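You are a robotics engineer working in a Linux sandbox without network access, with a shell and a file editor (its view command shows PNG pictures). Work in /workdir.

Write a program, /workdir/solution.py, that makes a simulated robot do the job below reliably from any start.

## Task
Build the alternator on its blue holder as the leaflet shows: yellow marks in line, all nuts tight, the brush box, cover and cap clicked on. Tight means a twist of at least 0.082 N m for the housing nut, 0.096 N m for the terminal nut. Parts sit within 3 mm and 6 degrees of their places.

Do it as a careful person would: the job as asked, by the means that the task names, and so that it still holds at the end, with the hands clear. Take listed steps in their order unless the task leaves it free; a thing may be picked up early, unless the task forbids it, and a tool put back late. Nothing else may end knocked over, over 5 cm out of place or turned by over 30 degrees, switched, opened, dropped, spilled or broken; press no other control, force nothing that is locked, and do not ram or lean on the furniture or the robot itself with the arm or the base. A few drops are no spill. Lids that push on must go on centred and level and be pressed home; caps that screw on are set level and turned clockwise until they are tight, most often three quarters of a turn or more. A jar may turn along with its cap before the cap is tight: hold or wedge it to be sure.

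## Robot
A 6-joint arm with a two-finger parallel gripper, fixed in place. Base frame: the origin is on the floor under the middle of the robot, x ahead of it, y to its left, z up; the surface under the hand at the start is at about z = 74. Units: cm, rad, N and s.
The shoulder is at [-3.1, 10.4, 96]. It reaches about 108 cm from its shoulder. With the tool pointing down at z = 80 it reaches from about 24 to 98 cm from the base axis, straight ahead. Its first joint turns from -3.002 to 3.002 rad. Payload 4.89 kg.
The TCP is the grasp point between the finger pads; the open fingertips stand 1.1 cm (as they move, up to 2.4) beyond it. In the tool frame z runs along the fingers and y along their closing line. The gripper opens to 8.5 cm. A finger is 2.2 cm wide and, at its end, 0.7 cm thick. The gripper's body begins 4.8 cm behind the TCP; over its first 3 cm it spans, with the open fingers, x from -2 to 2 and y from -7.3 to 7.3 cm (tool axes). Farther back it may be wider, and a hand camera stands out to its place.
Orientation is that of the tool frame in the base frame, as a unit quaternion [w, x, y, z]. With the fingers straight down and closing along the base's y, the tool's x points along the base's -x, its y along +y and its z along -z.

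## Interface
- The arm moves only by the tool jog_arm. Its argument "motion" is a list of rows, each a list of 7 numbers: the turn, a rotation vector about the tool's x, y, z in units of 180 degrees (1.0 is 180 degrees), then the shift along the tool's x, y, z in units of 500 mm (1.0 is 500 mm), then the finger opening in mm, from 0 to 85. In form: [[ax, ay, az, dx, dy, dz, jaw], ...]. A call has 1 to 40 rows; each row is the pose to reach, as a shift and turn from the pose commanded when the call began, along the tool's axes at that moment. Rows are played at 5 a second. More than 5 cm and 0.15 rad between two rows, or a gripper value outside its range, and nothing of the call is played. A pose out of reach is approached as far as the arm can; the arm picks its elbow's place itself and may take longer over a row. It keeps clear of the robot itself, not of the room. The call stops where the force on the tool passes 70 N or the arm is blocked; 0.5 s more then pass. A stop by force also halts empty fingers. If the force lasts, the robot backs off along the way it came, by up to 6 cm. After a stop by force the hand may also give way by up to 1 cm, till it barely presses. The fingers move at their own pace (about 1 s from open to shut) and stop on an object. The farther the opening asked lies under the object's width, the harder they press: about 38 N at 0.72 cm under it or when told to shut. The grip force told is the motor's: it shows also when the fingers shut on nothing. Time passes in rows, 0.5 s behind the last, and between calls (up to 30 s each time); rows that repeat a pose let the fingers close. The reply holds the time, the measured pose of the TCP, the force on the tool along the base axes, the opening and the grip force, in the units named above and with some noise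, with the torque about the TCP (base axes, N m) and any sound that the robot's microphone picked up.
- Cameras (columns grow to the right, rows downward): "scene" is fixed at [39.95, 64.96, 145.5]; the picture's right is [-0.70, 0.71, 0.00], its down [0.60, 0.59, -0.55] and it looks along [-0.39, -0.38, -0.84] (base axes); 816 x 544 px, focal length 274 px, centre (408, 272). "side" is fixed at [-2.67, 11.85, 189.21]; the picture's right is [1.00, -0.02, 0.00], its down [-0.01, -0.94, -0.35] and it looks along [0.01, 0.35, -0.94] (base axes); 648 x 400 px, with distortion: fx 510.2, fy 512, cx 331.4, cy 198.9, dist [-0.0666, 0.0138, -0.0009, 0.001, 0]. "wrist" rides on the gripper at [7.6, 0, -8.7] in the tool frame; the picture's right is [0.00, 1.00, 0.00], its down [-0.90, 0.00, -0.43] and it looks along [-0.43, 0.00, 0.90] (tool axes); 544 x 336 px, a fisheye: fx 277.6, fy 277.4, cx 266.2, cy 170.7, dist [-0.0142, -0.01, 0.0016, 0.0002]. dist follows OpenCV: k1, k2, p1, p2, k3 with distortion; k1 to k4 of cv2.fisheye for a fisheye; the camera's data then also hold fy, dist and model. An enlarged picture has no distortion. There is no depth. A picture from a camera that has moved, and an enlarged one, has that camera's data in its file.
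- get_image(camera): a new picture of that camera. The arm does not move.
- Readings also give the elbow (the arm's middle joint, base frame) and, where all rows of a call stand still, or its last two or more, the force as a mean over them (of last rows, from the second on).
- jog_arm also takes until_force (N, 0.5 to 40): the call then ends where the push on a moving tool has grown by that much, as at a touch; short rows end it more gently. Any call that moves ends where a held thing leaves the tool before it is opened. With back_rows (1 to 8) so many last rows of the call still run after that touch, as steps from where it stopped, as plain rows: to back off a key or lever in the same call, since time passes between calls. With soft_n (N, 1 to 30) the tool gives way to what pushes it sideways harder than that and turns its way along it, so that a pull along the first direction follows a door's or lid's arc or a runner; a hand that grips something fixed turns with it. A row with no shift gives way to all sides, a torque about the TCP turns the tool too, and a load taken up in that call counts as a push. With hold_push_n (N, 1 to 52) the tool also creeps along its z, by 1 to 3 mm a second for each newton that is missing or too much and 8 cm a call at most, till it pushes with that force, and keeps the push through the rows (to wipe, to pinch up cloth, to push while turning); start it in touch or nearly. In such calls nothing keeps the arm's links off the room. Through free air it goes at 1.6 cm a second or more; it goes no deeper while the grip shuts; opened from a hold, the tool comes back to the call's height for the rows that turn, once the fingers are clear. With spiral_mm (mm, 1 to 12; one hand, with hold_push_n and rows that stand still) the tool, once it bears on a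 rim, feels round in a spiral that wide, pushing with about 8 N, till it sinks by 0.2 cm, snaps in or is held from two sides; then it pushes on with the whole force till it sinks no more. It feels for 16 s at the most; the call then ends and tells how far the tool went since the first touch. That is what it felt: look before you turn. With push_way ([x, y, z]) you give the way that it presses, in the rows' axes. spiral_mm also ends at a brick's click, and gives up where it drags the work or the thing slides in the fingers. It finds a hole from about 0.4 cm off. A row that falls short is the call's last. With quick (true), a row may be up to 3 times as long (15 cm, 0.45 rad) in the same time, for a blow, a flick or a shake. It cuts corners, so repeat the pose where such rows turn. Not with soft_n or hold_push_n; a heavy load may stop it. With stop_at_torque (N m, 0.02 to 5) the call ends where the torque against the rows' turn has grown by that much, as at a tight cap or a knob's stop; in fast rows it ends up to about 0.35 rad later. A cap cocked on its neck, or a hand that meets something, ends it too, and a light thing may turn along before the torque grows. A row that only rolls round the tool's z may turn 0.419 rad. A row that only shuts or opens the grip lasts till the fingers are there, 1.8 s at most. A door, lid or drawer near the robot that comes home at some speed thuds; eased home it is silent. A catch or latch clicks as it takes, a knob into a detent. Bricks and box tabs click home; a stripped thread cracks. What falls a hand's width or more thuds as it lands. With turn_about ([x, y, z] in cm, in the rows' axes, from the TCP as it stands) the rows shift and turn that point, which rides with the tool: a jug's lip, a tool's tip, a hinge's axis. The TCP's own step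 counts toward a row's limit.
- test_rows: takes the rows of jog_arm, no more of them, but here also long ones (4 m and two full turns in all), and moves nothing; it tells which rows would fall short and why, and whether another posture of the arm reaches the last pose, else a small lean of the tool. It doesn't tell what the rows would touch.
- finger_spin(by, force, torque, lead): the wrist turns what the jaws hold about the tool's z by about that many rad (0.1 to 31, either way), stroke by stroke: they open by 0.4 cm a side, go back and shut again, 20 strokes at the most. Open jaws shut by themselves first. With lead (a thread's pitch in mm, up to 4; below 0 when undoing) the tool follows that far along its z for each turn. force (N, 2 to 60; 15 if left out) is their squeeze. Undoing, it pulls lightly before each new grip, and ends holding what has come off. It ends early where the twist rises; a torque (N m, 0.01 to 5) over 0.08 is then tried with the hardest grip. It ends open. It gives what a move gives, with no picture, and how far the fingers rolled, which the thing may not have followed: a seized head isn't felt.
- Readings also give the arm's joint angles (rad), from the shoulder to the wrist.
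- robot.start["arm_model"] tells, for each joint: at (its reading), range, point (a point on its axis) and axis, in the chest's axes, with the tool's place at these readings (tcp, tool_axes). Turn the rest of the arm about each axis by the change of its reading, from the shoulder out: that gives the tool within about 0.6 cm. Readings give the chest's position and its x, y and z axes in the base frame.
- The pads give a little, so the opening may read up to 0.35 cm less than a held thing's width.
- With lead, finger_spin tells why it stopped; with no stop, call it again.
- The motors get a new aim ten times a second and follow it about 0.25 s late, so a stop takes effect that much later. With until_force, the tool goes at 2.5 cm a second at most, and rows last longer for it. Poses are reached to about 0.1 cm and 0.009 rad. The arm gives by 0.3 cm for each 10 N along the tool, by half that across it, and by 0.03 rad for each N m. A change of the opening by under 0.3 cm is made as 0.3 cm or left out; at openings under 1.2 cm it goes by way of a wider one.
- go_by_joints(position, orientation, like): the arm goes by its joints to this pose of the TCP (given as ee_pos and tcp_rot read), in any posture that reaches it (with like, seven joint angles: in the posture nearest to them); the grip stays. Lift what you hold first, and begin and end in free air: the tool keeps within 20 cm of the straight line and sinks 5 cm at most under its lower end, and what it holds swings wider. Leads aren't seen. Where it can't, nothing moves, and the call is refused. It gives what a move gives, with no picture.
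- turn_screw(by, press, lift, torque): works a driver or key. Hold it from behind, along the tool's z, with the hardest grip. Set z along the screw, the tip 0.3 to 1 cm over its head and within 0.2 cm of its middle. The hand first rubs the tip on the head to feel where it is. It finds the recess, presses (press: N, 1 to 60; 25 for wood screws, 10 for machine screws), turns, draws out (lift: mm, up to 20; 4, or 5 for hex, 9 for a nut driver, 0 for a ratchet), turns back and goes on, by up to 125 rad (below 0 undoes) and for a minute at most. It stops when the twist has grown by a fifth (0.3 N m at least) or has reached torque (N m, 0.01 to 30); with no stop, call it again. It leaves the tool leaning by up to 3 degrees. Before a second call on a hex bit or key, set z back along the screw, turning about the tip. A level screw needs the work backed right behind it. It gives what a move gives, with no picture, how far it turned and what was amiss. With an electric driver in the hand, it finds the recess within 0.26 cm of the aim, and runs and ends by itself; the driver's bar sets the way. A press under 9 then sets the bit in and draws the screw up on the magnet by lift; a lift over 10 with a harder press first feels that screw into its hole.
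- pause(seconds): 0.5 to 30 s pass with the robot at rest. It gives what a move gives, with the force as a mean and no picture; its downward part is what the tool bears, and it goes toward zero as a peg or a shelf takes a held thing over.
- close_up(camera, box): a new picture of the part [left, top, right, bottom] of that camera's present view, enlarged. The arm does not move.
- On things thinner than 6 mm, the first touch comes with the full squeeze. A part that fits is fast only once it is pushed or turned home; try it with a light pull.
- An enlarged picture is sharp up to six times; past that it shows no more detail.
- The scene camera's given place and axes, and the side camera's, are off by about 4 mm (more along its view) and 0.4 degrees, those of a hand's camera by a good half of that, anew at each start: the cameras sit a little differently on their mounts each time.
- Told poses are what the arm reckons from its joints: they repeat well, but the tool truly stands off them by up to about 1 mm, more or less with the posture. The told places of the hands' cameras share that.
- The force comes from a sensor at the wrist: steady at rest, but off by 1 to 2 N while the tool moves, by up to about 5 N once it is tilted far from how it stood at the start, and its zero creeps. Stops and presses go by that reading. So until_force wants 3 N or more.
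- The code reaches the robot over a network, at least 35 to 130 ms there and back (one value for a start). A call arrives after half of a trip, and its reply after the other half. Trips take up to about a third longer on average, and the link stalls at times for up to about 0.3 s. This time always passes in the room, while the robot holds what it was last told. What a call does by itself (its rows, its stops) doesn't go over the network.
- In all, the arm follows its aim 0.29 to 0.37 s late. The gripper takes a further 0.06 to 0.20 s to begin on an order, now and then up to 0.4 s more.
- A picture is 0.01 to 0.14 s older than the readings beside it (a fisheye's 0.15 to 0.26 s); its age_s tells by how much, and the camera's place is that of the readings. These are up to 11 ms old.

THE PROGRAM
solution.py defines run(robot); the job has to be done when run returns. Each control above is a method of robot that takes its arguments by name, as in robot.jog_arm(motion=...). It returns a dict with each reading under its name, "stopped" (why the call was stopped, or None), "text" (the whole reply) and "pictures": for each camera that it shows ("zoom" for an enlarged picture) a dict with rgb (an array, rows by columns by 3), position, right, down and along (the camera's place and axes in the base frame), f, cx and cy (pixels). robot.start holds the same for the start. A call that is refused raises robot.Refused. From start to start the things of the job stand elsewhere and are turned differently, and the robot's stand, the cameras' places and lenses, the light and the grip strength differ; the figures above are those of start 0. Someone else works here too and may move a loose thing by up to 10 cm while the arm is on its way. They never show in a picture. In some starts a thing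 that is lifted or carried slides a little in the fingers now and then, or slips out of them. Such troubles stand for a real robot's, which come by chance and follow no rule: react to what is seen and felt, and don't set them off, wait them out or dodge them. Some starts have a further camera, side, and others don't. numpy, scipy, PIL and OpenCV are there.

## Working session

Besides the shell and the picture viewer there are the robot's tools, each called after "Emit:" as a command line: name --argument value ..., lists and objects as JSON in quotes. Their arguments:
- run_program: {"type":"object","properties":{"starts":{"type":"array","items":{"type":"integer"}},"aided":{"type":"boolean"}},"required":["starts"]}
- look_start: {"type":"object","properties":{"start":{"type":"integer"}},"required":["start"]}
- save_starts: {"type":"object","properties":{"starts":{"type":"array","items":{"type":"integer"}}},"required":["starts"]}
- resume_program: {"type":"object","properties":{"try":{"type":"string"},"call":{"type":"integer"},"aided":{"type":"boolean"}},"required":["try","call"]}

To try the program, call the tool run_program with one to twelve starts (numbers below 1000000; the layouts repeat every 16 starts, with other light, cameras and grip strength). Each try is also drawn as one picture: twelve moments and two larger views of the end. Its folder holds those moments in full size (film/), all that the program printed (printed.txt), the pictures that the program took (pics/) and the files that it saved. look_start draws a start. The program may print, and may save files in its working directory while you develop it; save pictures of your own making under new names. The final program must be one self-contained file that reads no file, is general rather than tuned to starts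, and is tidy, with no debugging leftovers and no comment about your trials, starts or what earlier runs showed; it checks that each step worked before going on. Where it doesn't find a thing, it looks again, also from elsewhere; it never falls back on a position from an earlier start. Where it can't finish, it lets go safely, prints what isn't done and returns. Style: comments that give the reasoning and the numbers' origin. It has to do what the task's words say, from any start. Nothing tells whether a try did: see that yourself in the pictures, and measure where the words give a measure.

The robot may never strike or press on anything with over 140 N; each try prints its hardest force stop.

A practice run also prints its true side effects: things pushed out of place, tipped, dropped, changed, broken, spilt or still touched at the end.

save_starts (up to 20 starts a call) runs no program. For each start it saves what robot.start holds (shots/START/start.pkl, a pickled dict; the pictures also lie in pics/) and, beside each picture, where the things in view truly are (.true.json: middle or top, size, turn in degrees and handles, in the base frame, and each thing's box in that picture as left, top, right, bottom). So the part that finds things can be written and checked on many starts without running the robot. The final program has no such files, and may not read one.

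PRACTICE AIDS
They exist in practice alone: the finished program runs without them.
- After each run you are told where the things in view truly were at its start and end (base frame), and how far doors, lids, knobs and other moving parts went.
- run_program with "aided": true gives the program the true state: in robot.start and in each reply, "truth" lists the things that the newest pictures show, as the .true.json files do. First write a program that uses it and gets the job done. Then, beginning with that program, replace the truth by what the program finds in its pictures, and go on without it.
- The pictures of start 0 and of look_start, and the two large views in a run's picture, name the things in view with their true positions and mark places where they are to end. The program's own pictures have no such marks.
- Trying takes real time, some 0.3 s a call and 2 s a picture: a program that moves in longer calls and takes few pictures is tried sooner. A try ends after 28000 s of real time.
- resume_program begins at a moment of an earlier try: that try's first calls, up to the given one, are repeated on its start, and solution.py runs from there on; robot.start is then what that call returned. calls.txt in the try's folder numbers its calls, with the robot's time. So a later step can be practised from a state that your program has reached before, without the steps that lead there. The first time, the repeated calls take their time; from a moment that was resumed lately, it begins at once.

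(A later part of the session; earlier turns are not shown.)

```bash
cd /workdir && cat src/e_part.py src/f_scout.py
```

```text
# ------------------------------------------------------------------------------------------
# The parts: where the fingers take them and where they belong
# ------------------------------------------------------------------------------------------

class Grip:
    """Where the fingers take a part: its width there, their tips' height, and the hand's yaws."""

    def __init__(self, width, tips, yaws=(0.0,), at=(0, 0), spare=1.2):
        self.width, self.tips, self.yaws, self.at, self.spare = width, tips, yaws, at, spare

    def hand(self, yaw, lean=0.0):
        """The hand in the part's frame.  It leans about the closing line, so the pads stay flat on the part."""
        tips = hand_pose((*self.at, self.tips + 0.4 * abs(math.sin(lean))), yaw) @ Pose(R=turn([0, lean, 0]))
        # When leaning, the tips' low corner comes 0.4 cm from the part's middle, or it would miss a flat part.
        return tips @ Pose((0.7 * np.sign(lean), 0, -tip_reach(self.width)))


TERMINAL_WAY = math.atan2(TERMINAL[1], TERMINAL[0])
SQUARE = every(PI / 2)                      # between the four studs
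PAST_TERMINAL = every(PI, TERMINAL_WAY)     # the hand's narrow side towards the terminal stud

# The first grip is the one to build with; the others serve to fetch a part from an awkward place.
GRIPS = {
    "drive end housing": [Grip(4.5, 0.65, SQUARE, spare=1.0), Grip(0.56, 7.0, every(PI / 6), STUDS[0]),
                          Grip(0.56, 7.0, every(PI / 6), STUDS[2])],
    "large bearing": [Grip(3.5, 0.45)],
    "stator": [Grip(1.25, 1.9, every(PI), (0, 4.36), spare=1.4)],        # too wide to span: its wall
    "rotor": [Grip(1.2, 9.9, spare=2.0)],
    "small bearing": [Grip(2.8, 0.2)],
    "sleeve": [Grip(3.3, 0.2)],
    "slip ring housing": [Grip(2.9, 3.7, PAST_TERMINAL), Grip(0.57, 6.5, every(PI / 12), TERMINAL, spare=1.6)],
    "housing nut": [Grip(1.19, 0.25, [PI / 2], spare=1.0), Grip(1.19, 0.65, [PI / 2], spare=0.8)],
    "regulator": [Grip(1.39, 0.25)],
    "rectifier": [Grip(1.68, 1.2, every(PI / 6), TERMINAL)],
    "brush box": [Grip(3.7, 1.0, every(PI), (0, -0.71)),
                  Grip(2.28, 0.4, np.add.outer(every(PI, PI / 2), [-0.4, -0.2, 0, 0.2, 0.4]).ravel(), spare=1.0)],
    "cover": [Grip(3.37, 3.55, PAST_TERMINAL), Grip(3.37, 3.55, every(PI / 12))],
    "bush": [Grip(2.08, 1.65)],
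    "terminal nut": [Grip(1.41, 0.45, [PI / 2], spare=1.0)],          # high, to clear the cover's boss
    "cap": [Grip(1.49, 0.4)],
}

# A toppled part is taken across its axis: its width there, and how far that is from its foot.
TOPPLED_GRIPS = {"rotor": (1.2, 12.0), "housing nut": (1.37, 0.55), "bush": (2.08, 1.9),
                 "terminal nut": (1.63, 0.45), "cap": (1.49, 0.8)}

# Where each part belongs: the height of its foot over the holder's, its place, how it may be
# turned (for round parts: the hand's yaw), and from how high above it is lowered.
SEATS = {
    "drive end housing": (3.55, (0, 0), [0.0], 3.0),
    "large bearing": (4.05, (0, 0), SQUARE, 2.0),
    "stator": (5.55, (0, 0), SQUARE, 8.5),
    "rotor": (1.05, (0, 0), SQUARE, 9.0),
    "small bearing": (10.5, (0, 0), SQUARE, 5.0),
    "sleeve": (10.55, (0, 0), SQUARE, 5.0),
    "slip ring housing": (8.47, (0, 0), [0.0], 7.0),
    "housing nut": (12.02, None, None, 3.0),
    "regulator": (12.03, REGULATOR_AT, every(PI), 1.8),
    "rectifier": (12.03, (0, 0), [0.0], 8.2),
    "brush box": (13.1, (0, 0), [0.0], 2.6),
    "cover": (12.03, (0, 0), [0.0], 4.2),
    "bush": (13.9, TERMINAL, PAST_TERMINAL, 6.2),
    "terminal nut": (16.23, TERMINAL, None, 4.0),
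    "cap": (17.42, TERMINAL, PAST_TERMINAL, 3.0),
}


class Part:
    def __init__(self, name, pose=None):
        self.name, self.pose = name, pose
        self.shape = SHAPES[name]
        self.built = False
        self.stud, self.tight = None, False     # of a nut
        self.missed = []                        # places where a close look did not find it

    def grips(self):
        if not self.shape.tilt:
            return GRIPS[self.name]
        width, along = TOPPLED_GRIPS[self.name]
        x, _, z = self.shape.rest.out([0, 0, along])
        return [Grip(width, max(0.15, z - 1.0), every(PI), (x, 0), spare=1.6)]

    def in_the_way(self, grip, points):
        """Whether the part's own studs, or the body of a toppled rotor, would meet those points of the hand."""
        own = SHAPES[self.name].columns(Pose())
        if self.shape.tilt:
            return gap(self.shape.rest.into(points), own[own[:, 2] > 2]) < 0.2
        return gap(points, own[(own[:, 3] > grip.tips + 3) & (np.linalg.norm(own[:, :2] - grip.at, axis=1) > 1)]) < 0.4

    def columns(self):
        return self.shape.columns(self.pose)

    def footprint(self, margin):
        """Circles round it.  The taller it is, the farther its image spreads in slanting views."""
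        columns = self.columns()
        return np.c_[columns[:, :2], columns[:, 2] + margin + 0.15 * np.minimum(columns[:, 3] - self.pose.p[2], 5)]

    def alike(self):
        """All the poses in which it stands just the same."""
        return [self.pose @ Pose.level((0, 0, 0), a) for a in every(self.shape.period or PI / 12)]


# ------------------------------------------------------------------------------------------
# Scouting: the holder, the camera's true place, the parts and all else on the bench
# ------------------------------------------------------------------------------------------

SURVEY_HEIGHT = 34.0    # clear of the leaflet, which is 26 cm tall
LEAFLET_SAFE = 28.0


class Scout:
    """Arm and eye, with what they know of the bench."""

    def __init__(self, robot):
        self.robot = robot
        self.arm = Arm(robot)
        self.eye = Eye(robot, self.arm)
        self.bench = 74.0
        self.holder = Part("holder")
        self.parts = [Part(name) for name in LOOKS for _ in range(4 if name == "housing nut" else 1)]
        # Columns for all that is no part of this job.  Until it is charted, it may be anywhere.
        self.others = np.array([[0.0, 0.0, 200.0, self.bench + LEAFLET_SAFE]])
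        self.spots = self.wood = None
        self.held = self.in_hand = None     # the part in the fingers, and its pose in the tool frame

    def standing(self, but=None):
        return [part for part in [self.holder] + self.parts if part.pose and part not in (but, self.held)]

    def columns(self, but=None):
        return np.vstack([self.others] + [part.columns() for part in self.standing(but)])

    def plan(self, goal, then=()):
        load = self.in_hand.out(self.held.shape.underside()) if self.held else np.zeros((0, 3))
        # Someone may have moved a loose part by 10 cm: long ways keep that far from the tall ones if they can.
        doubts = [[*part.pose.p[:2], 16.0, part.pose.p[2] + part.shape.height] for part in self.standing()
                  if part.shape.height > 8 and not part.built and norm((goal.p - self.arm.aim.p)[:2]) > 20]
        return (doubts and self.arm.plan(goal, np.vstack([self.columns(), doubts]), load, then)
                or self.arm.plan(goal, self.columns(), load, then))

    def go(self, goal):
        self.arm.follow(self.plan(goal))

    def go_to_any(self, goals):
        """To the first of the goals that the arm has a way to.  Tells whether there was one."""
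        for goal in goals:
            path = self.arm.reaches(goal) and self.plan(goal)
            if path:
                self.arm.follow(path)
                return True
        return False

    def drawn_back(self, hand, opening=WIDE_OPEN):
        """The hand, drawn back along its fingers until it is 2 cm clear of everything."""
        points, columns = hand_points(round(opening, 1), 1.5), self.columns()
        for _ in range(30):
            if lift_needed(hand.out(points), columns) < 0.05:
                break
            hand = hand @ Pose((0, 0, -1.0))
        return hand

    def find_holder(self):
        arm, pictures = self.arm, self.robot.start["pictures"]
        for swing in (0.7, -1.4, 0.7):
            for spot in itertools.islice(blue_spots(pictures, arm.shoulder, self.bench), 3):
                hand = arm.rolled(spot + SURVEY_HEIGHT * UP, 1.3)
                if self.go_to_any([hand.shifted(4 * hand.R[:, 0])]):
                    view = self.eye.look(spot, 19)
                    score, pose = find(self.holder.shape, [view], spot, 8.0)
                    note("holder", self.holder, pose, view, score)  #D
                    if score > 0.6:
                        self.holder.pose = pose
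                        return
            # The arm itself may have hidden it from the fixed cameras.
            self.go_to_any([self.lookout(55, arm.polar(arm.tool.p)[1] + swing, 0.0)])
            pictures = {name: self.robot.get_image(camera=name)["pictures"][name] for name in pictures}
        raise Trouble("the blue holder was not found")

    def lookout(self, radius, bearing, roll):
        foot = (self.arm.shoulder + radius * heading(bearing)) * [1, 1, 0]
        return self.arm.rolled(foot + (self.bench + SURVEY_HEIGHT) * UP, roll)

    def look_over(self, spots, roll):
        """Views of all those spots of the bench, from as few places as will do."""
        arm = self.arm
        middle = arm.polar(spots.mean(0))[1]
        hands = [self.lookout(r, middle + a, roll) for r in (49, 58, 67, 76) for a in np.arange(-1.0, 1.01, 0.1)]
        sees = np.array([self.eye.takes_in(hand, spots) for hand in hands])
        chosen, todo = [], sees.any(0)
        while todo.sum() > 0.015 * len(spots):
            # Spots that few places show come first, or they would each need one of their own.
            best = np.argmax((sees[:, todo] / sees[:, todo].sum(0)).sum(1))
            chosen.append(hands[best])
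            todo &= ~sees[best]
        chosen.sort(key=lambda hand: arm.polar(hand.p)[1])
        if chosen and norm(chosen[0].p - arm.tool.p) > norm(chosen[-1].p - arm.tool.p):
            chosen.reverse()
        arm.jaw, views = WIDE_OPEN, []
        for hand in chosen:
            r, bearing = arm.polar(hand.p)
            if self.go_to_any([hand, self.lookout(r + 8, bearing, roll)]):
                views += self.eye.look_around()
        for k, view in enumerate(views): dump(f"s{CALLS[0]:04d}_{k:02d}", view)  #D
        if not views:
            raise Trouble("the bench could not be looked over")
        return views

    def taken(self, but=None):
        """Circles in which no missing part need be looked for."""
        # The rotor's body stands high enough for a small part to lie beneath it.
        return np.vstack([[[*self.holder.pose.out([x, 0, 0])[:2], 5.4] for x in (-4, 0, 4)]]
                         + [[[*part.pose.p[:2], 1.5]] if part.name == "rotor" else part.footprint(0.35)
                            for part in self.standing(but)])

    def read_bench(self, views):
        chart = Chart(views, self.holder.pose, self.spots, self.wood)
        for part in self.parts:
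            part.pose = None
        for part in self.parts:
            _, part.pose = chart.pick(part.name, [part.shape], self.taken())
        known = np.vstack([self.taken()] + [part.footprint(1.2) for part in self.standing()])
        others = chart.obstacles(known)
        # Beyond the bench's front edge no wood shows either, but nothing stands there.
        self.others = others[np.linalg.norm(others[:, :2] - self.arm.shoulder[:2], axis=1) > 24]
        say("missing", [part.name for part in self.parts if not part.pose])  #D

    def survey(self):
        self.find_holder()
        # The kit is laid out within an arm's length of its holder.
        spots = self.holder.pose.out([(x, y, 0) for x in range(-45, 46, 3) for y in range(-28, 31, 3)])
        self.spots = spots[[24 < self.arm.polar(spot)[0] < 104 for spot in spots]]
        views = self.look_over(self.spots, 1.3)
        self.wood = wood_tint(views, self.spots)
        self.read_bench(views)
        self.calibrate()
        for view in views:
            view.correct(self.eye.fix)
        self.read_bench(views)

    def search_for(self, part):
        """Looks for a part that is not where it was: first nearby, from two sides, then everywhere."""
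        areas = [self.spots]
        if part.pose:
            steps = np.arange(-12.0, 12.1, 3.0)
            last = part.pose.p * [1, 1, 0] + self.bench * UP
            areas.insert(0, last + [(x, y, 0) for x in steps for y in steps if math.hypot(x, y) < 13.5])
        # A place that two close looks have refuted is not the part's, whatever it seems from afar.
        refuted = [[*p[:2], 1.5] for p in part.missed if sum(norm(p - q) < 1.5 for q in part.missed) > 1]
        taken = np.vstack([self.taken(but=part), *refuted])
        for spots in areas:
            views = []
            for roll in (-1.3, 1.3):
                views += self.look_over(spots, roll)
                chart = Chart(views, self.holder.pose, spots, self.wood)
                shape, pose = chart.pick(part.name, postures(part.name), taken)
                say("search", part.name, shape.tilt, pose and (pose.p, pose.yaw))  #D
                if pose:
                    charted, part.shape, part.pose = not part.pose, shape, pose
                    if charted:     # as an unknown thing, which it is no longer
                        own = part.footprint(1.2)
                        self.others = self.others[(cdist(self.others[:, :2], own[:, :2]) > own[:, 2]).all(1)]
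                    return
        raise GiveUp(f"the {part.name} was not found")

    def calibrate(self):
        """Finds the holder's exact pose, and how the camera really sits on the hand."""
        arm, holder = self.arm, self.holder
        views = []
        # Opposite rolls tell the camera's offset, two heights its aim, two distances its roll.
        for roll, height, back in ((2.35, 12, 0), (0.8, 24, -4), (-0.8, 12, 4), (-2.35, 24, 2)):
            hand = arm.rolled(holder.pose.p + height * UP, roll)
            self.go(self.drawn_back(hand.shifted(hand.R[:, 0] * (back - 4))))
            arm.rest()
            views.append(self.eye.look(holder.pose.p + 3 * UP, 9.0))
        # Pictures do not tell the camera's height over the fingertips; a touch on the ring does.
        arm.jaw = 0.0
        around = np.vstack([self.columns(but=holder), holder.columns()[holder.columns()[:, 3] > self.bench + 3.7]])
        spots = [holder.pose @ hand_pose(3.48 * heading(a) + (3.52 + tip_reach(0)) * UP, yaw)
                 for a in every(PI / 4) for yaw in every(PI / 4)]
        spot = max(filter(arm.reaches, spots), key=lambda spot: gap(spot.out(hand_points(0.0)), around)
                   - 0.1 * abs(arm.roll(spot) - arm.roll(arm.tool)))
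        self.go(spot.raised(2.0))
        if arm.feel(spot.raised(-1.0), 4.0, 0.15):
            raise GiveUp("the holder's ring was not felt")
        self.bench = holder.pose.p[2] + arm.tool.p[2] - spot.p[2]
        arm.move(spot.raised(4.0))
        # Only its two unlike pins tell the holder's ends apart, so both ways round are tried.
        fits = []
        for flip in (0.0, PI):
            pose, fix = Pose.level([*holder.pose.p[:2], self.bench], holder.pose.yaw + flip), Pose()
            for view in views:
                view.correct(fix)
            for windows in ((0.8, 0.5, 0.3, 0.2, 0.12), (0.1, 0.07, 0.05, 0.04)):
                pose, fix = fit(holder.shape, pose, views, (1, 1, 0.01, 0.003, 0.003, 0.1), windows, fix=fix)
            fits.append((np.mean([support(holder.shape, pose, view) for view in views]), pose, fix))
        score, holder.pose, self.eye.fix = max(fits, key=lambda entry: entry[0])
        say("calibrated", [round(entry[0], 3) for entry in fits], holder.pose.p, holder.pose.yaw, self.eye.fix.p, rotvec(self.eye.fix.R))  #D
        if score < 0.5:
            raise GiveUp("the holder could not be measured")
```

```bash
cd /workdir && cat src/g_hand.py
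```

```text
# ------------------------------------------------------------------------------------------
# Handling: taking a part, carrying it and setting it down
# ------------------------------------------------------------------------------------------

class Gone(Trouble):
    """The part is not where it was."""


class Choice:
    """One way to take a part, and the hand's path from there if it has to be stood up."""

    def __init__(self, pose, grip, in_part, lean):
        self.pose, self.grip, self.lean = pose, grip, lean
        self.hand = pose @ in_part
        self.wide = round(grip.width + grip.spare, 1)
        self.tipping = []


class Handler(Scout):
    def __init__(self, robot):
        super().__init__(robot)
        self.grip = self.in_camera = self.held_support = None

    def look_at(self, part, pose, margin):
        return self.eye.look(pose.out(part.shape.middle), part.shape.size + margin)

    def on_stack(self, p):
        return norm((p - self.holder.pose.p)[:2]) < 7 and p[2] > self.bench + 0.5

    def foot(self, part):
        """Where a loose part stands: on the bench, unless it was left on the stack."""
        return part.pose.p if self.on_stack(part.pose.p) else part.pose.p * [1, 1, 0] + self.bench * UP

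    def finished(self):
        """The room that the alternator will take up."""
        return np.vstack([SHAPES[name].columns(self.holder.pose.raised(SEATS[name][0]))
                          for name in ("drive end housing", "slip ring housing", "cover")])

    def room(self, hand, points, columns):
        """How near hand and arm come to anything at a pose; below zero if the arm cannot take it."""
        arm = self.arm
        # With its wrist nearer than 33 cm, the arm comes close to the robot's body.
        cramped = max(0.0, 33 - arm.polar(hand.out([0, 0, -24.2]))[0])
        if not arm.reaches(hand) or cramped > 4:
            return -1.0
        links = arm.links(hand)
        return min(gap(hand.out(points), columns), gap(links, columns), links[:, 2].min() - self.bench - 1.0,
                   1.3 - 0.2 * cramped)

    def tipping(self, shape, choice, columns):
        """The path on which the hand stands a toppled part up, and the room along it."""
        in_part = (choice.pose @ shape.rest).inverse() @ choice.hand
        points = hand_points(choice.wide, 1.5)
        clear = np.where(points[:, 2] < -2, 1.0, 0.15)      # of the bench, for knuckles and fingertips
        options = [(-1.0, [])]
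        # The heavy rotor should pivot on its foot; where there is no room for that, the foot is dragged.
        for drag in (0.0, 0.5, 1.0):
            path = []
            for tilt in np.linspace(shape.tilt, 0.0, 2 + int(shape.tilt / 0.09))[1:]:
                hand = choice.pose @ shape.leaning(tilt) @ in_part
                rise = max(0.25, (self.bench + clear - hand.out(points)[:, 2]).max())
                path.append(hand.shifted(drag * (choice.hand.p - hand.p) * [1, 1, 0] + rise * UP))
            stands = shape.upright.columns(path[-1] @ in_part.inverse())
            # A small part falls by the last rise when it is let go; after more than 1.3 cm it might tumble.
            if rise < 1.3 and gap(np.c_[stands[:, :2], np.full(len(stands), self.bench)], columns) > 0.7:
                options.append((min(self.room(hand, points, columns) for hand in path[::-3]) - 0.2 * drag, path))
        return max(options, key=lambda option: option[0])

    def choices(self, part, seats=None, columns=None):
        """The ways to take a part, best first.  With seats: only those, from above, that can build it in."""
        arm, shape, found = self.arm, part.shape, []
        if seats and shape.tilt:
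            return []
        columns = self.columns(but=part) if columns is None else columns
        loose = np.vstack([self.others] + [other.columns() for other in self.standing(part) if not other.built])
        grips, leans = part.grips(), (0.0, 0.2, -0.2, 0.4, -0.4, 0.6, -0.6, 0.8, -0.8, 0.95)
        for grip in grips[:1] if seats else grips:
            for yaw, lean in itertools.product(grip.yaws, leans[:1] if seats else leans):
                in_part, points = grip.hand(yaw, lean), hand_points(round(grip.width + grip.spare, 1))
                # Knuckles and camera must clear the bench.
                if part.in_the_way(grip, in_part.out(points)) or in_part.out(points[points[:, 2] < -2])[:, 2].min() < 1.5:
                    continue
                if seats and not any(arm.reaches(seat @ in_part) and gap((seat @ in_part).out(points), loose) > 0.5
                                     for seat in seats):
                    continue
                for pose in part.alike():
                    choice = Choice(pose, grip, in_part, lean)
                    room = self.room(choice.hand, points, columns) if arm.reaches(choice.hand.raised(8)) else -1.0
                    if room > (0.45 if seats else 0.1):
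                        merit = room - 1.2 * abs(lean)
                        # A hand that leans towards a toppled part's top leans the other way once that stands.
                        after = abs(shape.tilt - lean * math.cos(yaw))
                        further, path = self.tipping(shape, choice, columns) if shape.tilt and after < 1.3 else (0, [])
                        if further > 0.1:
                            merit, choice.tipping = 3.0 + min(room, further) - 1.2 * max(abs(lean), after), path
                        found.append((merit - 0.1 * abs(arm.roll(choice.hand) - arm.roll(arm.tool)), choice))
        return [choice for _, choice in sorted(found, key=lambda entry: -entry[0])]

    def choose(self, part, seats):
        """The best way that the arm can get to, with the path to where the hand begins to feel its way in."""
        for choice in self.choices(part, seats)[:4 if seats else 12]:
            stage = self.drawn_back(choice.hand.raised(1.5), choice.wide)
            self.arm.jaw = choice.wide
            path = self.plan(stage, then=[choice.hand] + choice.tipping)
            if path:
                return choice, path
        return None, None

    def inspect(self, part, hand):
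        """Measures a loose part closely, with the hand turned as it will be to take it."""
        arm, shape = self.arm, part.shape
        arm.jaw = WIDE_OPEN
        # Seen from nearly straight above, an error in height does not shift the part.
        distance = 3.5 + 1.2 * shape.size + shape.height - shape.middle[2]
        turned = arm.rolled(hand.p, math.copysign(2.7, arm.roll(hand)), hand.R[:, 2])
        goals = [self.drawn_back(Pose(part.pose.out(shape.middle), R) @ Pose((-aside, 0, -distance)))
                 for R in (hand.R, turned.R) for aside in (6.5 - 0.5 * shape.size, 1.0, -2.0)]
        near = sorted(goals, key=lambda goal: norm(goal.p - hand.p) > distance + 12)
        if not self.go_to_any(near):
            raise GiveUp(f"the arm cannot get to the {part.name}")
        arm.rest()
        views = [self.look_at(part, part.pose, 1.5)]
        score, pose = find(shape, views, self.foot(part), 1.5)
        note("look", part, pose, views[0], score)  #D
        if part.name in TOPPLED and (shape.tilt or score < 0.56):
            # A second view, from a little aside, tells how it lies.
            if self.go_to_any([self.drawn_back(arm.aim @ Pose((0, aside, 0))) for aside in (4.5, -4.5)]):
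                arm.rest()
                views.append(self.look_at(part, part.pose, 1.5))
            score, pose, shape = max(((*find(shape, views, self.foot(part), 1.5), shape) for shape in postures(part.name)),
                                     key=lambda entry: entry[0])
            note(f"look2_{shape.tilt:.1f}", type("P", (), dict(name=part.name, shape=shape)), pose, views[-1], score)  #D
        if score < 0.5:
            part.missed.append(part.pose.p)
            raise Gone(f"the {part.name} is not where it was")
        part.shape, part.pose = shape, pose

    def take(self, part, seats=None):
        """Takes a part up, and turns it upright if it has toppled.  Returns the way it did, if there was one."""
        arm = self.arm
        for _ in range(2):
            choice, _ = self.choose(part, seats)
            if not choice:
                return None
            self.inspect(part, choice.hand)
            choice, path = self.choose(part, seats)
            if not choice:
                return None
            if abs(arm.roll(choice.hand) - arm.roll(arm.tool)) < 0.6 or not seats:
                break
        grip, hand, stage = choice.grip, choice.hand, path[-1]
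        arm.follow(path)
        if not (arm.feel(hand.raised(1.5), 6.0, 0.5) if choice.lean else True) or not arm.feel(hand, 6.0, 0.45):
            arm.move(stage, 1.0)
            raise Trouble(f"the fingers touched something at the {part.name}")
        arm.fingers(grip.width - HARD_GRIP)
        say("gripped", part.name, arm.opening, arm.force, arm.tool.p - hand.p, "lean", choice.lean)  #D
        # The pads give a little; on nothing, the fingers would shut by all that was asked.
        if not -0.4 < arm.opening - grip.width < 0.25 + abs(choice.lean):
            arm.fingers(max(choice.wide, arm.opening + 0.6))
            arm.move(stage, 1.5)
            raise Trouble(f"the fingers did not get the {part.name}")
        view = self.look_at(part, choice.pose, 0.6)
        slack = (0.04, 0.2, part.shape.on_bench[2] / 2, 0.005, 0.005, 0.05)     # the fingers have centred it
        pose = fit(part.shape, choice.pose, [view], slack, axes=arm.tool.R)
        note("grip", part, pose, view, support(part.shape, pose, view), arm.tool.inverse() @ choice.pose, arm.tool.inverse() @ pose)  #D
        if choice.tipping:
            part.shape, pose = SHAPES[part.name], pose @ part.shape.rest
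        self.held, self.grip = part, grip
        self.note_hold(pose, view)
        arm.follow(choice.tipping or arm.line(arm.aim, hand.raised(1.5), 0.6) + arm.line(hand.raised(1.5), stage, 1.5))
        return choice

    def note_hold(self, pose, view):
        self.in_hand, self.in_camera = self.arm.tool.inverse() @ pose, view.camera.inverse() @ pose
        self.held_support = support(self.held.shape, pose, view)

    def check_hand(self):
        """Looks whether the held part has slid, and measures it anew if so."""
        shape, tool = self.held.shape, self.arm.tool
        view = self.look_at(self.held, tool @ self.in_hand, 1.0)
        pose = old = view.camera @ self.in_camera
        score = support(shape, pose, view)
        if score < 0.85 * self.held_support:
            # Between the pads it can only sink, shift along them and swing; a round grip may also turn.
            for swing, sunk in itertools.product((0.0, 0.15, -0.15), np.arange(0.0, 1.7, 0.2)):
                guess = (tool @ Pose(R=turn([0, swing, 0])) @ tool.inverse() @ old).raised(-sunk)
                slid = fit(shape, guess, [view], (0.08, 0.02, 0.2, 0.005, 0.04, 0.04), axes=tool.R)
                if support(shape, slid, view) > score + 0.03:
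                    pose, score = slid, support(shape, slid, view)
        note("hand", self.held, pose, view, score, tool.inverse() @ old, tool.inverse() @ pose)  #D
        if score < 0.6 * self.held_support:
            raise Trouble(f"the {self.held.name} no longer sits as it did in the fingers")
        self.note_hold(pose, view)

    def hand_for(self, seat):
        return seat @ self.in_hand.inverse()

    def depth(self, seat):
        """How far the held part still stands over a seat."""
        return (self.arm.tool @ self.in_hand).p[2] - seat.p[2]

    def let_go(self, spare=None):
        self.held.pose, self.held = self.arm.tool @ self.in_hand, None
        self.arm.fingers(self.grip.width + (spare or self.grip.spare))

    def withdraw(self):
        """Straight up, clear of everything."""
        self.arm.move(self.drawn_back(self.arm.aim.raised(1.5), self.arm.jaw), 1.5)

    def free_places(self, part):
        """Level poses on the bench within easy reach, with room all round, the nearest first."""
        arm = self.arm
        columns = np.vstack([self.columns(but=part), self.finished()])
        spots = self.spots[[42 < arm.polar(spot)[0] < 80 for spot in self.spots]]
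        room = (cdist(spots[:, :2], columns[:, :2]) - columns[:, 2]).min(1) - min(part.shape.size, 6.0)
        here = arm.tool @ self.in_hand
        for k in np.argsort(0.05 * np.linalg.norm(spots - here.p, axis=1) - np.minimum(room, 6.0))[:6]:
            swing = arm.polar(spots[k])[1] - arm.polar(here.p)[1]
            for extra in (0.0, 0.8, -0.8, 1.6, -1.6):
                yield Pose.level([*spots[k, :2], self.bench], here.yaw + swing + extra)

    def stand(self, place):
        """Lowers the held part on to the bench beneath it and lets go.  Tells whether it got there."""
        arm, part = self.arm, self.held
        arm.rest()
        with contextlib.suppress(Trouble):
            self.check_hand()
        hand = self.hand_for(place)
        arm.move(hand.raised(1.6), 0.7)
        arm.feel(hand.raised(-0.5), 4.0, 0.2)
        say("set down", part.name, place.p, self.depth(place))  #D
        if self.depth(place) > 1.4:
            arm.move(hand.raised(4.0), 1.0)
            return False
        self.let_go()
        part.pose = Pose.level([*part.pose.p[:2], self.bench], part.pose.yaw)
        self.withdraw()
        return True

    def set_down(self, seats=None):
        """Sets the held part down in a free place where it can be stood up, or taken for those seats."""
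        part = self.held
        for place in self.free_places(part):
            hand, part.pose = self.hand_for(place), place
            if self.room(hand.raised(1.0), hand_points(round(self.arm.opening + 1.5, 1)), self.columns()) < 0.5:
                continue
            if part.shape.tilt and not any(choice.tipping for choice in self.choices(part)):
                continue
            if seats and not part.shape.tilt and not self.choices(part, seats):
                continue
            if self.go_to_any([hand.raised(3.0)]) and self.stand(place):
                return
        raise GiveUp(f"there is no place to set the {part.name} down")

    def shift(self, part, seats):
        """Stands a toppled part up, or brings a part from an awkward place to a free one."""
        choice = self.take(part)
        if not choice:
            raise GiveUp(f"the fingers cannot get at the {part.name}")
        here = self.arm.tool @ self.in_hand
        if not (choice.tipping and self.stand(Pose.level([*here.p[:2], self.bench], here.yaw))):
            self.set_down(seats)
```

```bash
cd /workdir && cat src/h_job.py
```

```text
# ------------------------------------------------------------------------------------------
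# The job
# ------------------------------------------------------------------------------------------

SEATED = 0.22           # of the 3 mm that a part may be off
PITCH = 0.125
FLAT = PI / 3           # from one flat of a nut to the next
STUD_TIP = Shape(0.06, 0).ring(0.2, 0.0).wall(0.283, -1.2, -0.2).solid(0.283, -1.5, -0.1)
STUD_TOP, TERMINAL_TOP = 13.4, 18.47
NUT_PLAY = 0.8          # the fingers open this much wider than a nut, to pass its corners
TIGHT = {"housing nut": 0.082, "terminal nut": 0.096}       # N m, as the task asks
TWIST_MARGIN = 0.07     # a reading errs by 0.012 N m, and the thread's own friction is 0.01
SNUG = 0.09             # while the hand rolls, the reading's noise reaches 0.05


class Builder(Handler):
    def __init__(self, robot):
        super().__init__(robot)
        self.stack = None       # the frame in which the seats lie

    def part(self, name):
        """The loose part of that name that is nearest to the hand."""
        loose = [part for part in self.parts if part.name == name and not part.built]
        return min(loose, key=lambda part: norm(part.pose.p - self.arm.tool.p) if part.pose else math.inf)

    def seats(self, name, at=None):
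        height, place, yaws, _ = SEATS[name]
        at = place if at is None else at
        if yaws is None:
            # A nut is set on with the hand as far back as it may roll, for a long first stroke.
            p = self.stack.out([*at, height])
            return [Pose.level(p, hand_yaw(self.arm.rolled(p, self.sweep(at)[0])) - PI / 2)]
        return [self.stack @ Pose.level((*at, height), yaw) for yaw in yaws]

    def sweep(self, at):
        """How far the hand may roll either way at a nut."""
        way = TERMINAL - at
        if not 0.1 < norm(way) < 4.0:
            return -2.65, 2.65
        # Beside the terminal stud, only the hand's narrow side clears it, and by 30 degrees at most.
        p, yaw = self.stack.out([*at, 15.0]), self.stack.yaw + math.atan2(way[1], way[0])
        middle = min((self.arm.roll(hand_pose(p, yaw + flip)) for flip in (0, PI)), key=abs)
        return middle - FLAT / 2, middle + FLAT / 2

    def make_room(self):
        """Moves the parts aside that stand where the alternator will, or that it would hem in."""
        finished = self.finished()
        for name in SEATS:
            for part in self.standing():
                if part.name == name != "drive end housing" and norm(part.pose.p - self.holder.pose.p) < 25:
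                    seats = self.seats(name, STUDS[0] if name == "housing nut" else None)
                    own = part.columns()
                    near = (cdist(own[:, :2], finished[:, :2]) - own[:, 2:3] - finished[:, 2]).min()
                    # The hand that puts in the first parts needs 5 cm beside the housing, below the rotor's top.
                    if near < (5.0 if part.shape.height > 8 else 1.0) or not self.choices(
                            part, seats, np.vstack([self.columns(but=part), finished])):
                        say("make room", name, near)  #D
                        self.persist(part, functools.partial(self.shift, part, seats))

    def persist(self, part, step):
        """Does a step, and after a trouble sorts things out and does it again."""
        for _ in range(6):
            try:
                if not part.pose:
                    self.search_for(part)
                return step()
            except Trouble as trouble:
                print(f"Trying again: {trouble}.")
                self.recover(part, trouble)
        raise GiveUp(f"the {part.name} would not go in")

    def recover(self, part, trouble):
        arm = self.arm
        arm.rest(1.0)
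        if self.held and arm.opening > self.grip.width - 0.5:
            self.put_back()
        elif self.held:
            self.let_go()
            part.pose = Pose.level([*part.pose.p[:2], self.bench], part.pose.yaw)
            self.withdraw()
            self.search_for(part)
        elif isinstance(trouble, Gone):
            self.search_for(part)
        else:
            arm.fingers(max(arm.jaw, arm.opening + NUT_PLAY * part.built))
            self.withdraw()

    def put_back(self):
        """Draws the held part off the stack, if it is there, and stands it on the bench."""
        arm = self.arm
        if self.on_stack(arm.tool.p):
            height, _, _, above = SEATS[self.held.name]
            arm.move(arm.aim.raised(max(0.0, above - self.depth(self.stack.raised(height)))), 1.0)
        self.set_down()

    def fetch(self, part, seats):
        """Takes a part so that it can be built in.  If need be, it is first moved or stood up."""
        for _ in range(4):
            if self.take(part, seats):
                return
            self.shift(part, seats)
        raise GiveUp(f"the fingers cannot get at the {part.name}")

    def bring(self, part, seats):
        """Fetches a part and holds it over the handiest of its like seats."""
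        arm, above = self.arm, SEATS[part.name][3]
        self.fetch(part, seats)
        loose = np.vstack([self.others] + [other.columns() for other in self.standing() if not other.built])

        def merit(seat):
            hand = self.hand_for(seat)
            return (arm.reaches(hand), min(gap(hand.out(hand_points(round(arm.opening + 1.5, 1))), loose), 1.5)
                    - 0.1 * abs(arm.roll(hand) - arm.roll(arm.tool)))

        seat = max(seats, key=merit)
        self.go(self.hand_for(seat).raised(above + 1.0))
        arm.rest()
        self.check_hand()
        arm.move(self.hand_for(seat).raised(above), 0.5)
        return seat

    def sight(self, seat, at, height):
        """Shifts a seat by as much as the stud under the held part stands off its place."""
        tip = Pose(self.stack.out([*at, height]))
        view = self.eye.look(tip.p - 0.5 * UP, 1.5)
        seen = fit(STUD_TIP, tip, [view], (0.15, 0.15, 0.01, 0, 0, 0))
        note("stud", type("P", (), dict(name="stud", shape=STUD_TIP)), seen, view, support(STUD_TIP, seen, view), tip, seen)  #D
        if support(STUD_TIP, seen, view) > 0.5 and norm(seen.p - tip.p) < 0.3:
            seat = seat.shifted((seen.p - tip.p) * [1, 1, 0])
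        self.arm.move(self.hand_for(seat).raised(height - self.stack.into(seat.p)[2] + 0.5), 0.5)
        return seat

    def lower(self, seat, short=0.0):
        """Lowers the held part until it rests, at most `short` over the seat."""
        arm = self.arm
        arm.feel(self.hand_for(seat).raised(-0.4), 6.0, 0.3)
        st(self, "lowered", seat)  #D
        if self.depth(seat) > short + SEATED:
            with contextlib.suppress(Trouble):      # it may be home, and only have slid in the fingers
                self.check_hand()
        if self.depth(seat) > short + SEATED:
            arm.press(10.0, spiral_mm=3)
            st(self, "spiral", seat)  #D
            arm.feel(arm.aim.raised(-self.depth(seat) - 0.4), 6.0, 0.3)
            st(self, "lowered", seat)  #D
        if self.depth(seat) > short + SEATED:
            raise Trouble(f"the {self.held.name} stopped {self.depth(seat):.1f} cm short of its seat")

    def push(self, part, seat, force):
        """Presses on the part's middle with the shut fingers.  Tells what was heard."""
        arm = self.arm
        top = max(z for x, y, _, z in part.shape.bulk if x == y == 0)
        hand = Pose(seat.p + (top + tip_reach(0)) * UP, hand_pose(seat.p, hand_yaw(arm.tool)).R)
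        arm.move(hand.raised(2.0), 1.0)
        arm.fingers(0.0)
        arm.feel(hand.raised(-0.4), 4.0, 0.2)
        arm.press(force, 8)
        st(self, "pushed"); say("   over seat", arm.tool.p[2] - hand.p[2], arm.heard)  #D
        heard = arm.heard
        arm.move(hand.raised(2.0), 1.0)
        return heard

    def measure(self, part, seat):
        """Looks at a part on the stack from two places.  Tells how well its outline then fits."""
        arm, views = self.arm, []
        self.withdraw()
        arm.jaw = WIDE_OPEN
        hand = hand_pose(seat.p + (part.shape.height + 4.5 + 1.2 * part.shape.size) * UP, hand_yaw(arm.tool))
        for back in (3, -5):
            self.go(self.drawn_back(hand.shifted(back * hand.R[:, 0])))
            arm.rest()
            views.append(self.look_at(part, seat, 1.2))
        # A fit that begins at the seat could latch on to the wrong edges of a part that stands high.
        poses = [fit(part.shape, seat.raised(high), views, (0.1, 0.1, 0.3, 0.02, 0.02, 0.03)) for high in (0, 0.3, 0.6, 0.9)]
        scores = [np.mean([support(part.shape, pose, view) for view in views]) for pose in poses]
        best = int(np.argmax(np.array(scores) + [0.05, 0, 0, 0]))
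        pose = part.pose = poses[best]
        for k, view in enumerate(views): note(f"ver{k}", part, pose, view, support(part.shape, pose, view), quiet=True)  #D
        say("CONFIRM", part.name, self.holder.pose.into(pose.p), "off", pose.p - seat.p, f"tilt {pose.tilt:.3f} yaw {wrap(pose.yaw - seat.yaw):.3f} sup", np.array(scores))  #D
        return scores[best]

    def confirm(self, part, seat):
        """Checks that a part sits within the 3 mm and 6 degrees allowed."""
        score, pose = self.measure(part, seat), part.pose
        off = pose.p - seat.p
        if score < 0.25 or norm(off[:2]) > 0.3 or abs(off[2]) > 0.33 or norm(rotvec(pose.R @ seat.R.T)) > 0.1:
            raise Trouble(f"the {part.name} does not sit right")
        part.built = True

    def lay(self, part):
        """A part that goes in by its weight."""
        seat = self.bring(part, self.seats(part.name))
        if part.name in ("rectifier", "bush"):
            seat = self.sight(seat, TERMINAL, TERMINAL_TOP)
        self.lower(seat)
        self.let_go()
        self.confirm(part, seat)
        if part.name == "slip ring housing":
            # It has a millimetre of play on the studs, and carries all that follows.
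            self.stack = Pose.level([*part.pose.p[:2], self.bench], part.pose.yaw)

    def sink(self, part):
        """The large bearing: the fingers meet its seat's rim 0.75 cm before it is home."""
        seat = self.bring(part, self.seats(part.name))
        self.lower(seat, 0.75)
        self.let_go(0.6)
        self.push(part, seat, 15.0)
        self.confirm(part, seat)

    def click(self, part):
        """A part that snaps on."""
        arm = self.arm
        seat = self.bring(part, self.seats(part.name))
        if part.name == "cap":
            seat = self.sight(seat, TERMINAL, TERMINAL_TOP)
        self.lower(seat, 0.5)
        clicked = "snap" in arm.heard
        arm.press(20.0, 8)
        st(self, "pressed", seat)  #D
        clicked |= "snap" in arm.heard
        arm.move(arm.aim.raised(0.03 * arm.force[2]))
        self.let_go(0.8)
        for force in (35.0, 50.0):
            clicked = clicked or "snap" in self.push(part, seat, force)
        if not clicked:
            raise Trouble(f"the {part.name} did not click")
        self.confirm(part, seat)

    def nut_hand(self, nut):
        """The hand on two of a nut's flats, rolled back as far as it may be."""
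        grip = GRIPS[nut.name][0]
        hand = Pose.level(nut.pose.p, nut.pose.yaw) @ grip.hand(grip.yaws[0])
        low = self.sweep(nut.stud)[0] - 0.1
        return self.arm.rolled(hand.p, low + (self.arm.roll(hand) - low) % FLAT)

    def get_onto(self, nut):
        """Lowers the open fingers round a nut on its stud."""
        hand = self.nut_hand(nut)
        self.arm.jaw = GRIPS[nut.name][0].width + NUT_PLAY
        self.go(self.drawn_back(hand, self.arm.jaw))
        if not self.arm.feel(hand, 6.0, 0.45):
            raise Trouble(f"the fingers touched something at the {nut.name}")

    def regrip(self, nut):
        width = GRIPS[nut.name][0].width
        if not self.arm.regrip(self.nut_hand(nut), width + NUT_PLAY, width - HARD_GRIP) or self.arm.opening < width - 0.4:
            raise Trouble(f"the fingers lost the {nut.name}")

    def turn_nut(self, nut, angle, **how):
        """One stroke, of that angle at most.  Tells whether it went all the way."""
        arm = self.arm
        start = arm.roll(arm.tool)
        through = arm.stroke(min(angle, self.sweep(nut.stud)[1] - arm.roll(arm.aim)), **how)
        z = nut.pose.p[2] - PITCH * (arm.roll(arm.tool) - start) / (2 * PI)
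        nut.pose = Pose.level([*nut.pose.p[:2], max(z, self.bench + SEATS[nut.name][0])], hand_yaw(arm.tool) - PI / 2)
        say(f"  stroke {arm.roll(arm.tool) - start:.2f} z {z - self.bench:.3f} w {arm.opening} F", arm.force, "T", arm.torque[2], arm.stopped[:40], arm.heard)  #D
        return through

    def start_nut(self, nut, stud):
        """Sets a nut on a stud and gives it a first turn, with a light push so that the thread takes."""
        top = TERMINAL_TOP if nut.name == "terminal nut" else STUD_TOP
        seat = self.sight(self.bring(nut, self.seats(nut.name, stud)), stud, top)
        # It slips over the stud's point and rests on the thread, 0.65 cm below the tip.
        self.lower(seat, top - 0.6 - SEATS[nut.name][0])
        nut.pose, nut.stud, nut.built, self.held = seat.raised(self.depth(seat)), stud, True, None
        self.turn_nut(nut, 2 * PI, hold_push_n=4.0)

    def run_down(self, nut):
        """Turns a nut until it bears on its seat."""
        arm, floor = self.arm, self.bench + SEATS[nut.name][0]
        if norm(arm.tool.p - self.nut_hand(nut).p) > 0.6:
            self.get_onto(nut)
        low, high = self.sweep(nut.stud)
        turns, bears = (nut.pose.p[2] - floor) / PITCH + 2, False
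        for _ in range(math.ceil(turns * 2 * PI / (high - low))):
            self.regrip(nut)
            bears = not self.turn_nut(nut, 2 * PI, stop_at_torque=SNUG) and nut.pose.p[2] < floor + 0.2
            if bears:
                break
        if not self.leave_nut(nut) or not bears:
            raise Trouble(f"the {nut.name} is not down yet")

    def leave_nut(self, nut):
        """Lets go of a nut and measures it.  Tells whether it is down on its seat."""
        axis, floor = nut.pose.p[:2], self.bench + SEATS[nut.name][0]
        self.arm.fingers(GRIPS[nut.name][0].width + NUT_PLAY)
        self.measure(nut, nut.pose)
        # The stud, as the nut was set on it, tells the axis better than these pictures do.
        nut.pose = Pose.level([*axis, max(floor, nut.pose.p[2] - 0.04)], nut.pose.yaw)
        return nut.pose.p[2] < floor + SEATED

    def tighten(self, nut):
        """Turns a nut on in small steps, until it stands the twist that makes it tight.  Tells how far it went."""
        arm, width, wanted = self.arm, GRIPS[nut.name][0].width, TIGHT[nut.name] + TWIST_MARGIN
        self.get_onto(nut)
        zero = 0.0
        for _ in range(3):
            arm.rest()
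            zero += arm.torque[2] / 3
        arm.fingers(width - HARD_GRIP)
        twists, turned = [0.0], 0.0
        while turned < 2 * PI:
            if arm.roll(arm.aim) > self.sweep(nut.stud)[1] - 0.05:
                self.regrip(nut)
            # On a nut that stands fast the twist grows by up to 0.8 N m a radian, so no step overshoots.
            step = max(0.05, 1.2 * (wanted - twists[-1]))
            self.turn_nut(nut, step)
            twists.append(arm.torque[2] - zero)
            turned += step
            # Where the flats have prised the fingers this far apart, they are about to slip over the corners.
            if min(twists[-2:]) > wanted or arm.opening > 1.1 * width and twists[-1] > wanted - TWIST_MARGIN / 2:
                say("tight", nut.name, zero, np.array(twists), turned)  #D
                nut.tight = True
                break
        if not self.leave_nut(nut) or not nut.tight:
            nut.tight = False
            raise Trouble(f"the {nut.name} is not tight yet")
        return turned

    def fasten(self, name, studs):
        """All the nuts of a kind are run down before any is made tight."""
        nuts = []
        for stud in studs:
            nut = self.part(name)
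            self.persist(nut, functools.partial(self.start_nut, nut, stud))
            self.persist(nut, functools.partial(self.run_down, nut))
            nuts.append(nut)
            checkpoint(self, name)  #D
        # A nut that still goes a good way draws the housing down, and may slacken those before it.
        for _ in range(3):
            turned = [self.persist(nut, functools.partial(self.tighten, nut)) for nut in nuts]
            if max(turned[1:], default=0.0) < 0.8:
                break

    def build(self):
        self.survey()
        self.stack, self.holder.built = self.holder.pose, True
        checkpoint(self, "survey")  #D
        self.make_room()
        self.assemble(SEATS)

    def assemble(self, names):
        for name in names:
            if name == "housing nut":
                self.fasten(name, [STUDS[k] for k in (0, 2, 1, 3)])     # crosswise
            elif name == "terminal nut":
                self.fasten(name, [TERMINAL])
            else:
                step = {"large bearing": self.sink, "brush box": self.click, "cover": self.click,
                        "cap": self.click}.get(name, self.lay)
                part = self.part(name)
                self.persist(part, functools.partial(step, part))
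            print(f"Done: {name}.")
            checkpoint(self, name)  #D

    def undone(self):
        return [part.name + (" (not tight)" if part.built else "") for part in self.parts
                if not part.built or part.name in TIGHT and not part.tight]

    def leave(self):
        """Sets down what the hand still holds, and takes the hand clear."""
        with contextlib.suppress(Trouble, GiveUp, self.robot.Refused):
            if self.held:
                self.put_back()
        with contextlib.suppress(Trouble, self.robot.Refused):
            if not self.held:
                self.arm.fingers(max(self.arm.jaw, self.arm.opening + 0.6))
            self.withdraw()
            self.arm.move(self.arm.aim.raised(5.0))


def run(robot):
    robot = Spy(robot)  #D
    builder = Builder(robot)
    try:
        builder.build()
        print("The alternator is built.")
    except (Trouble, GiveUp, robot.Refused) as reason:
        print(f"Stopped, as {reason}.  Not done: {', '.join(builder.undone())}.")
    builder.leave()
```

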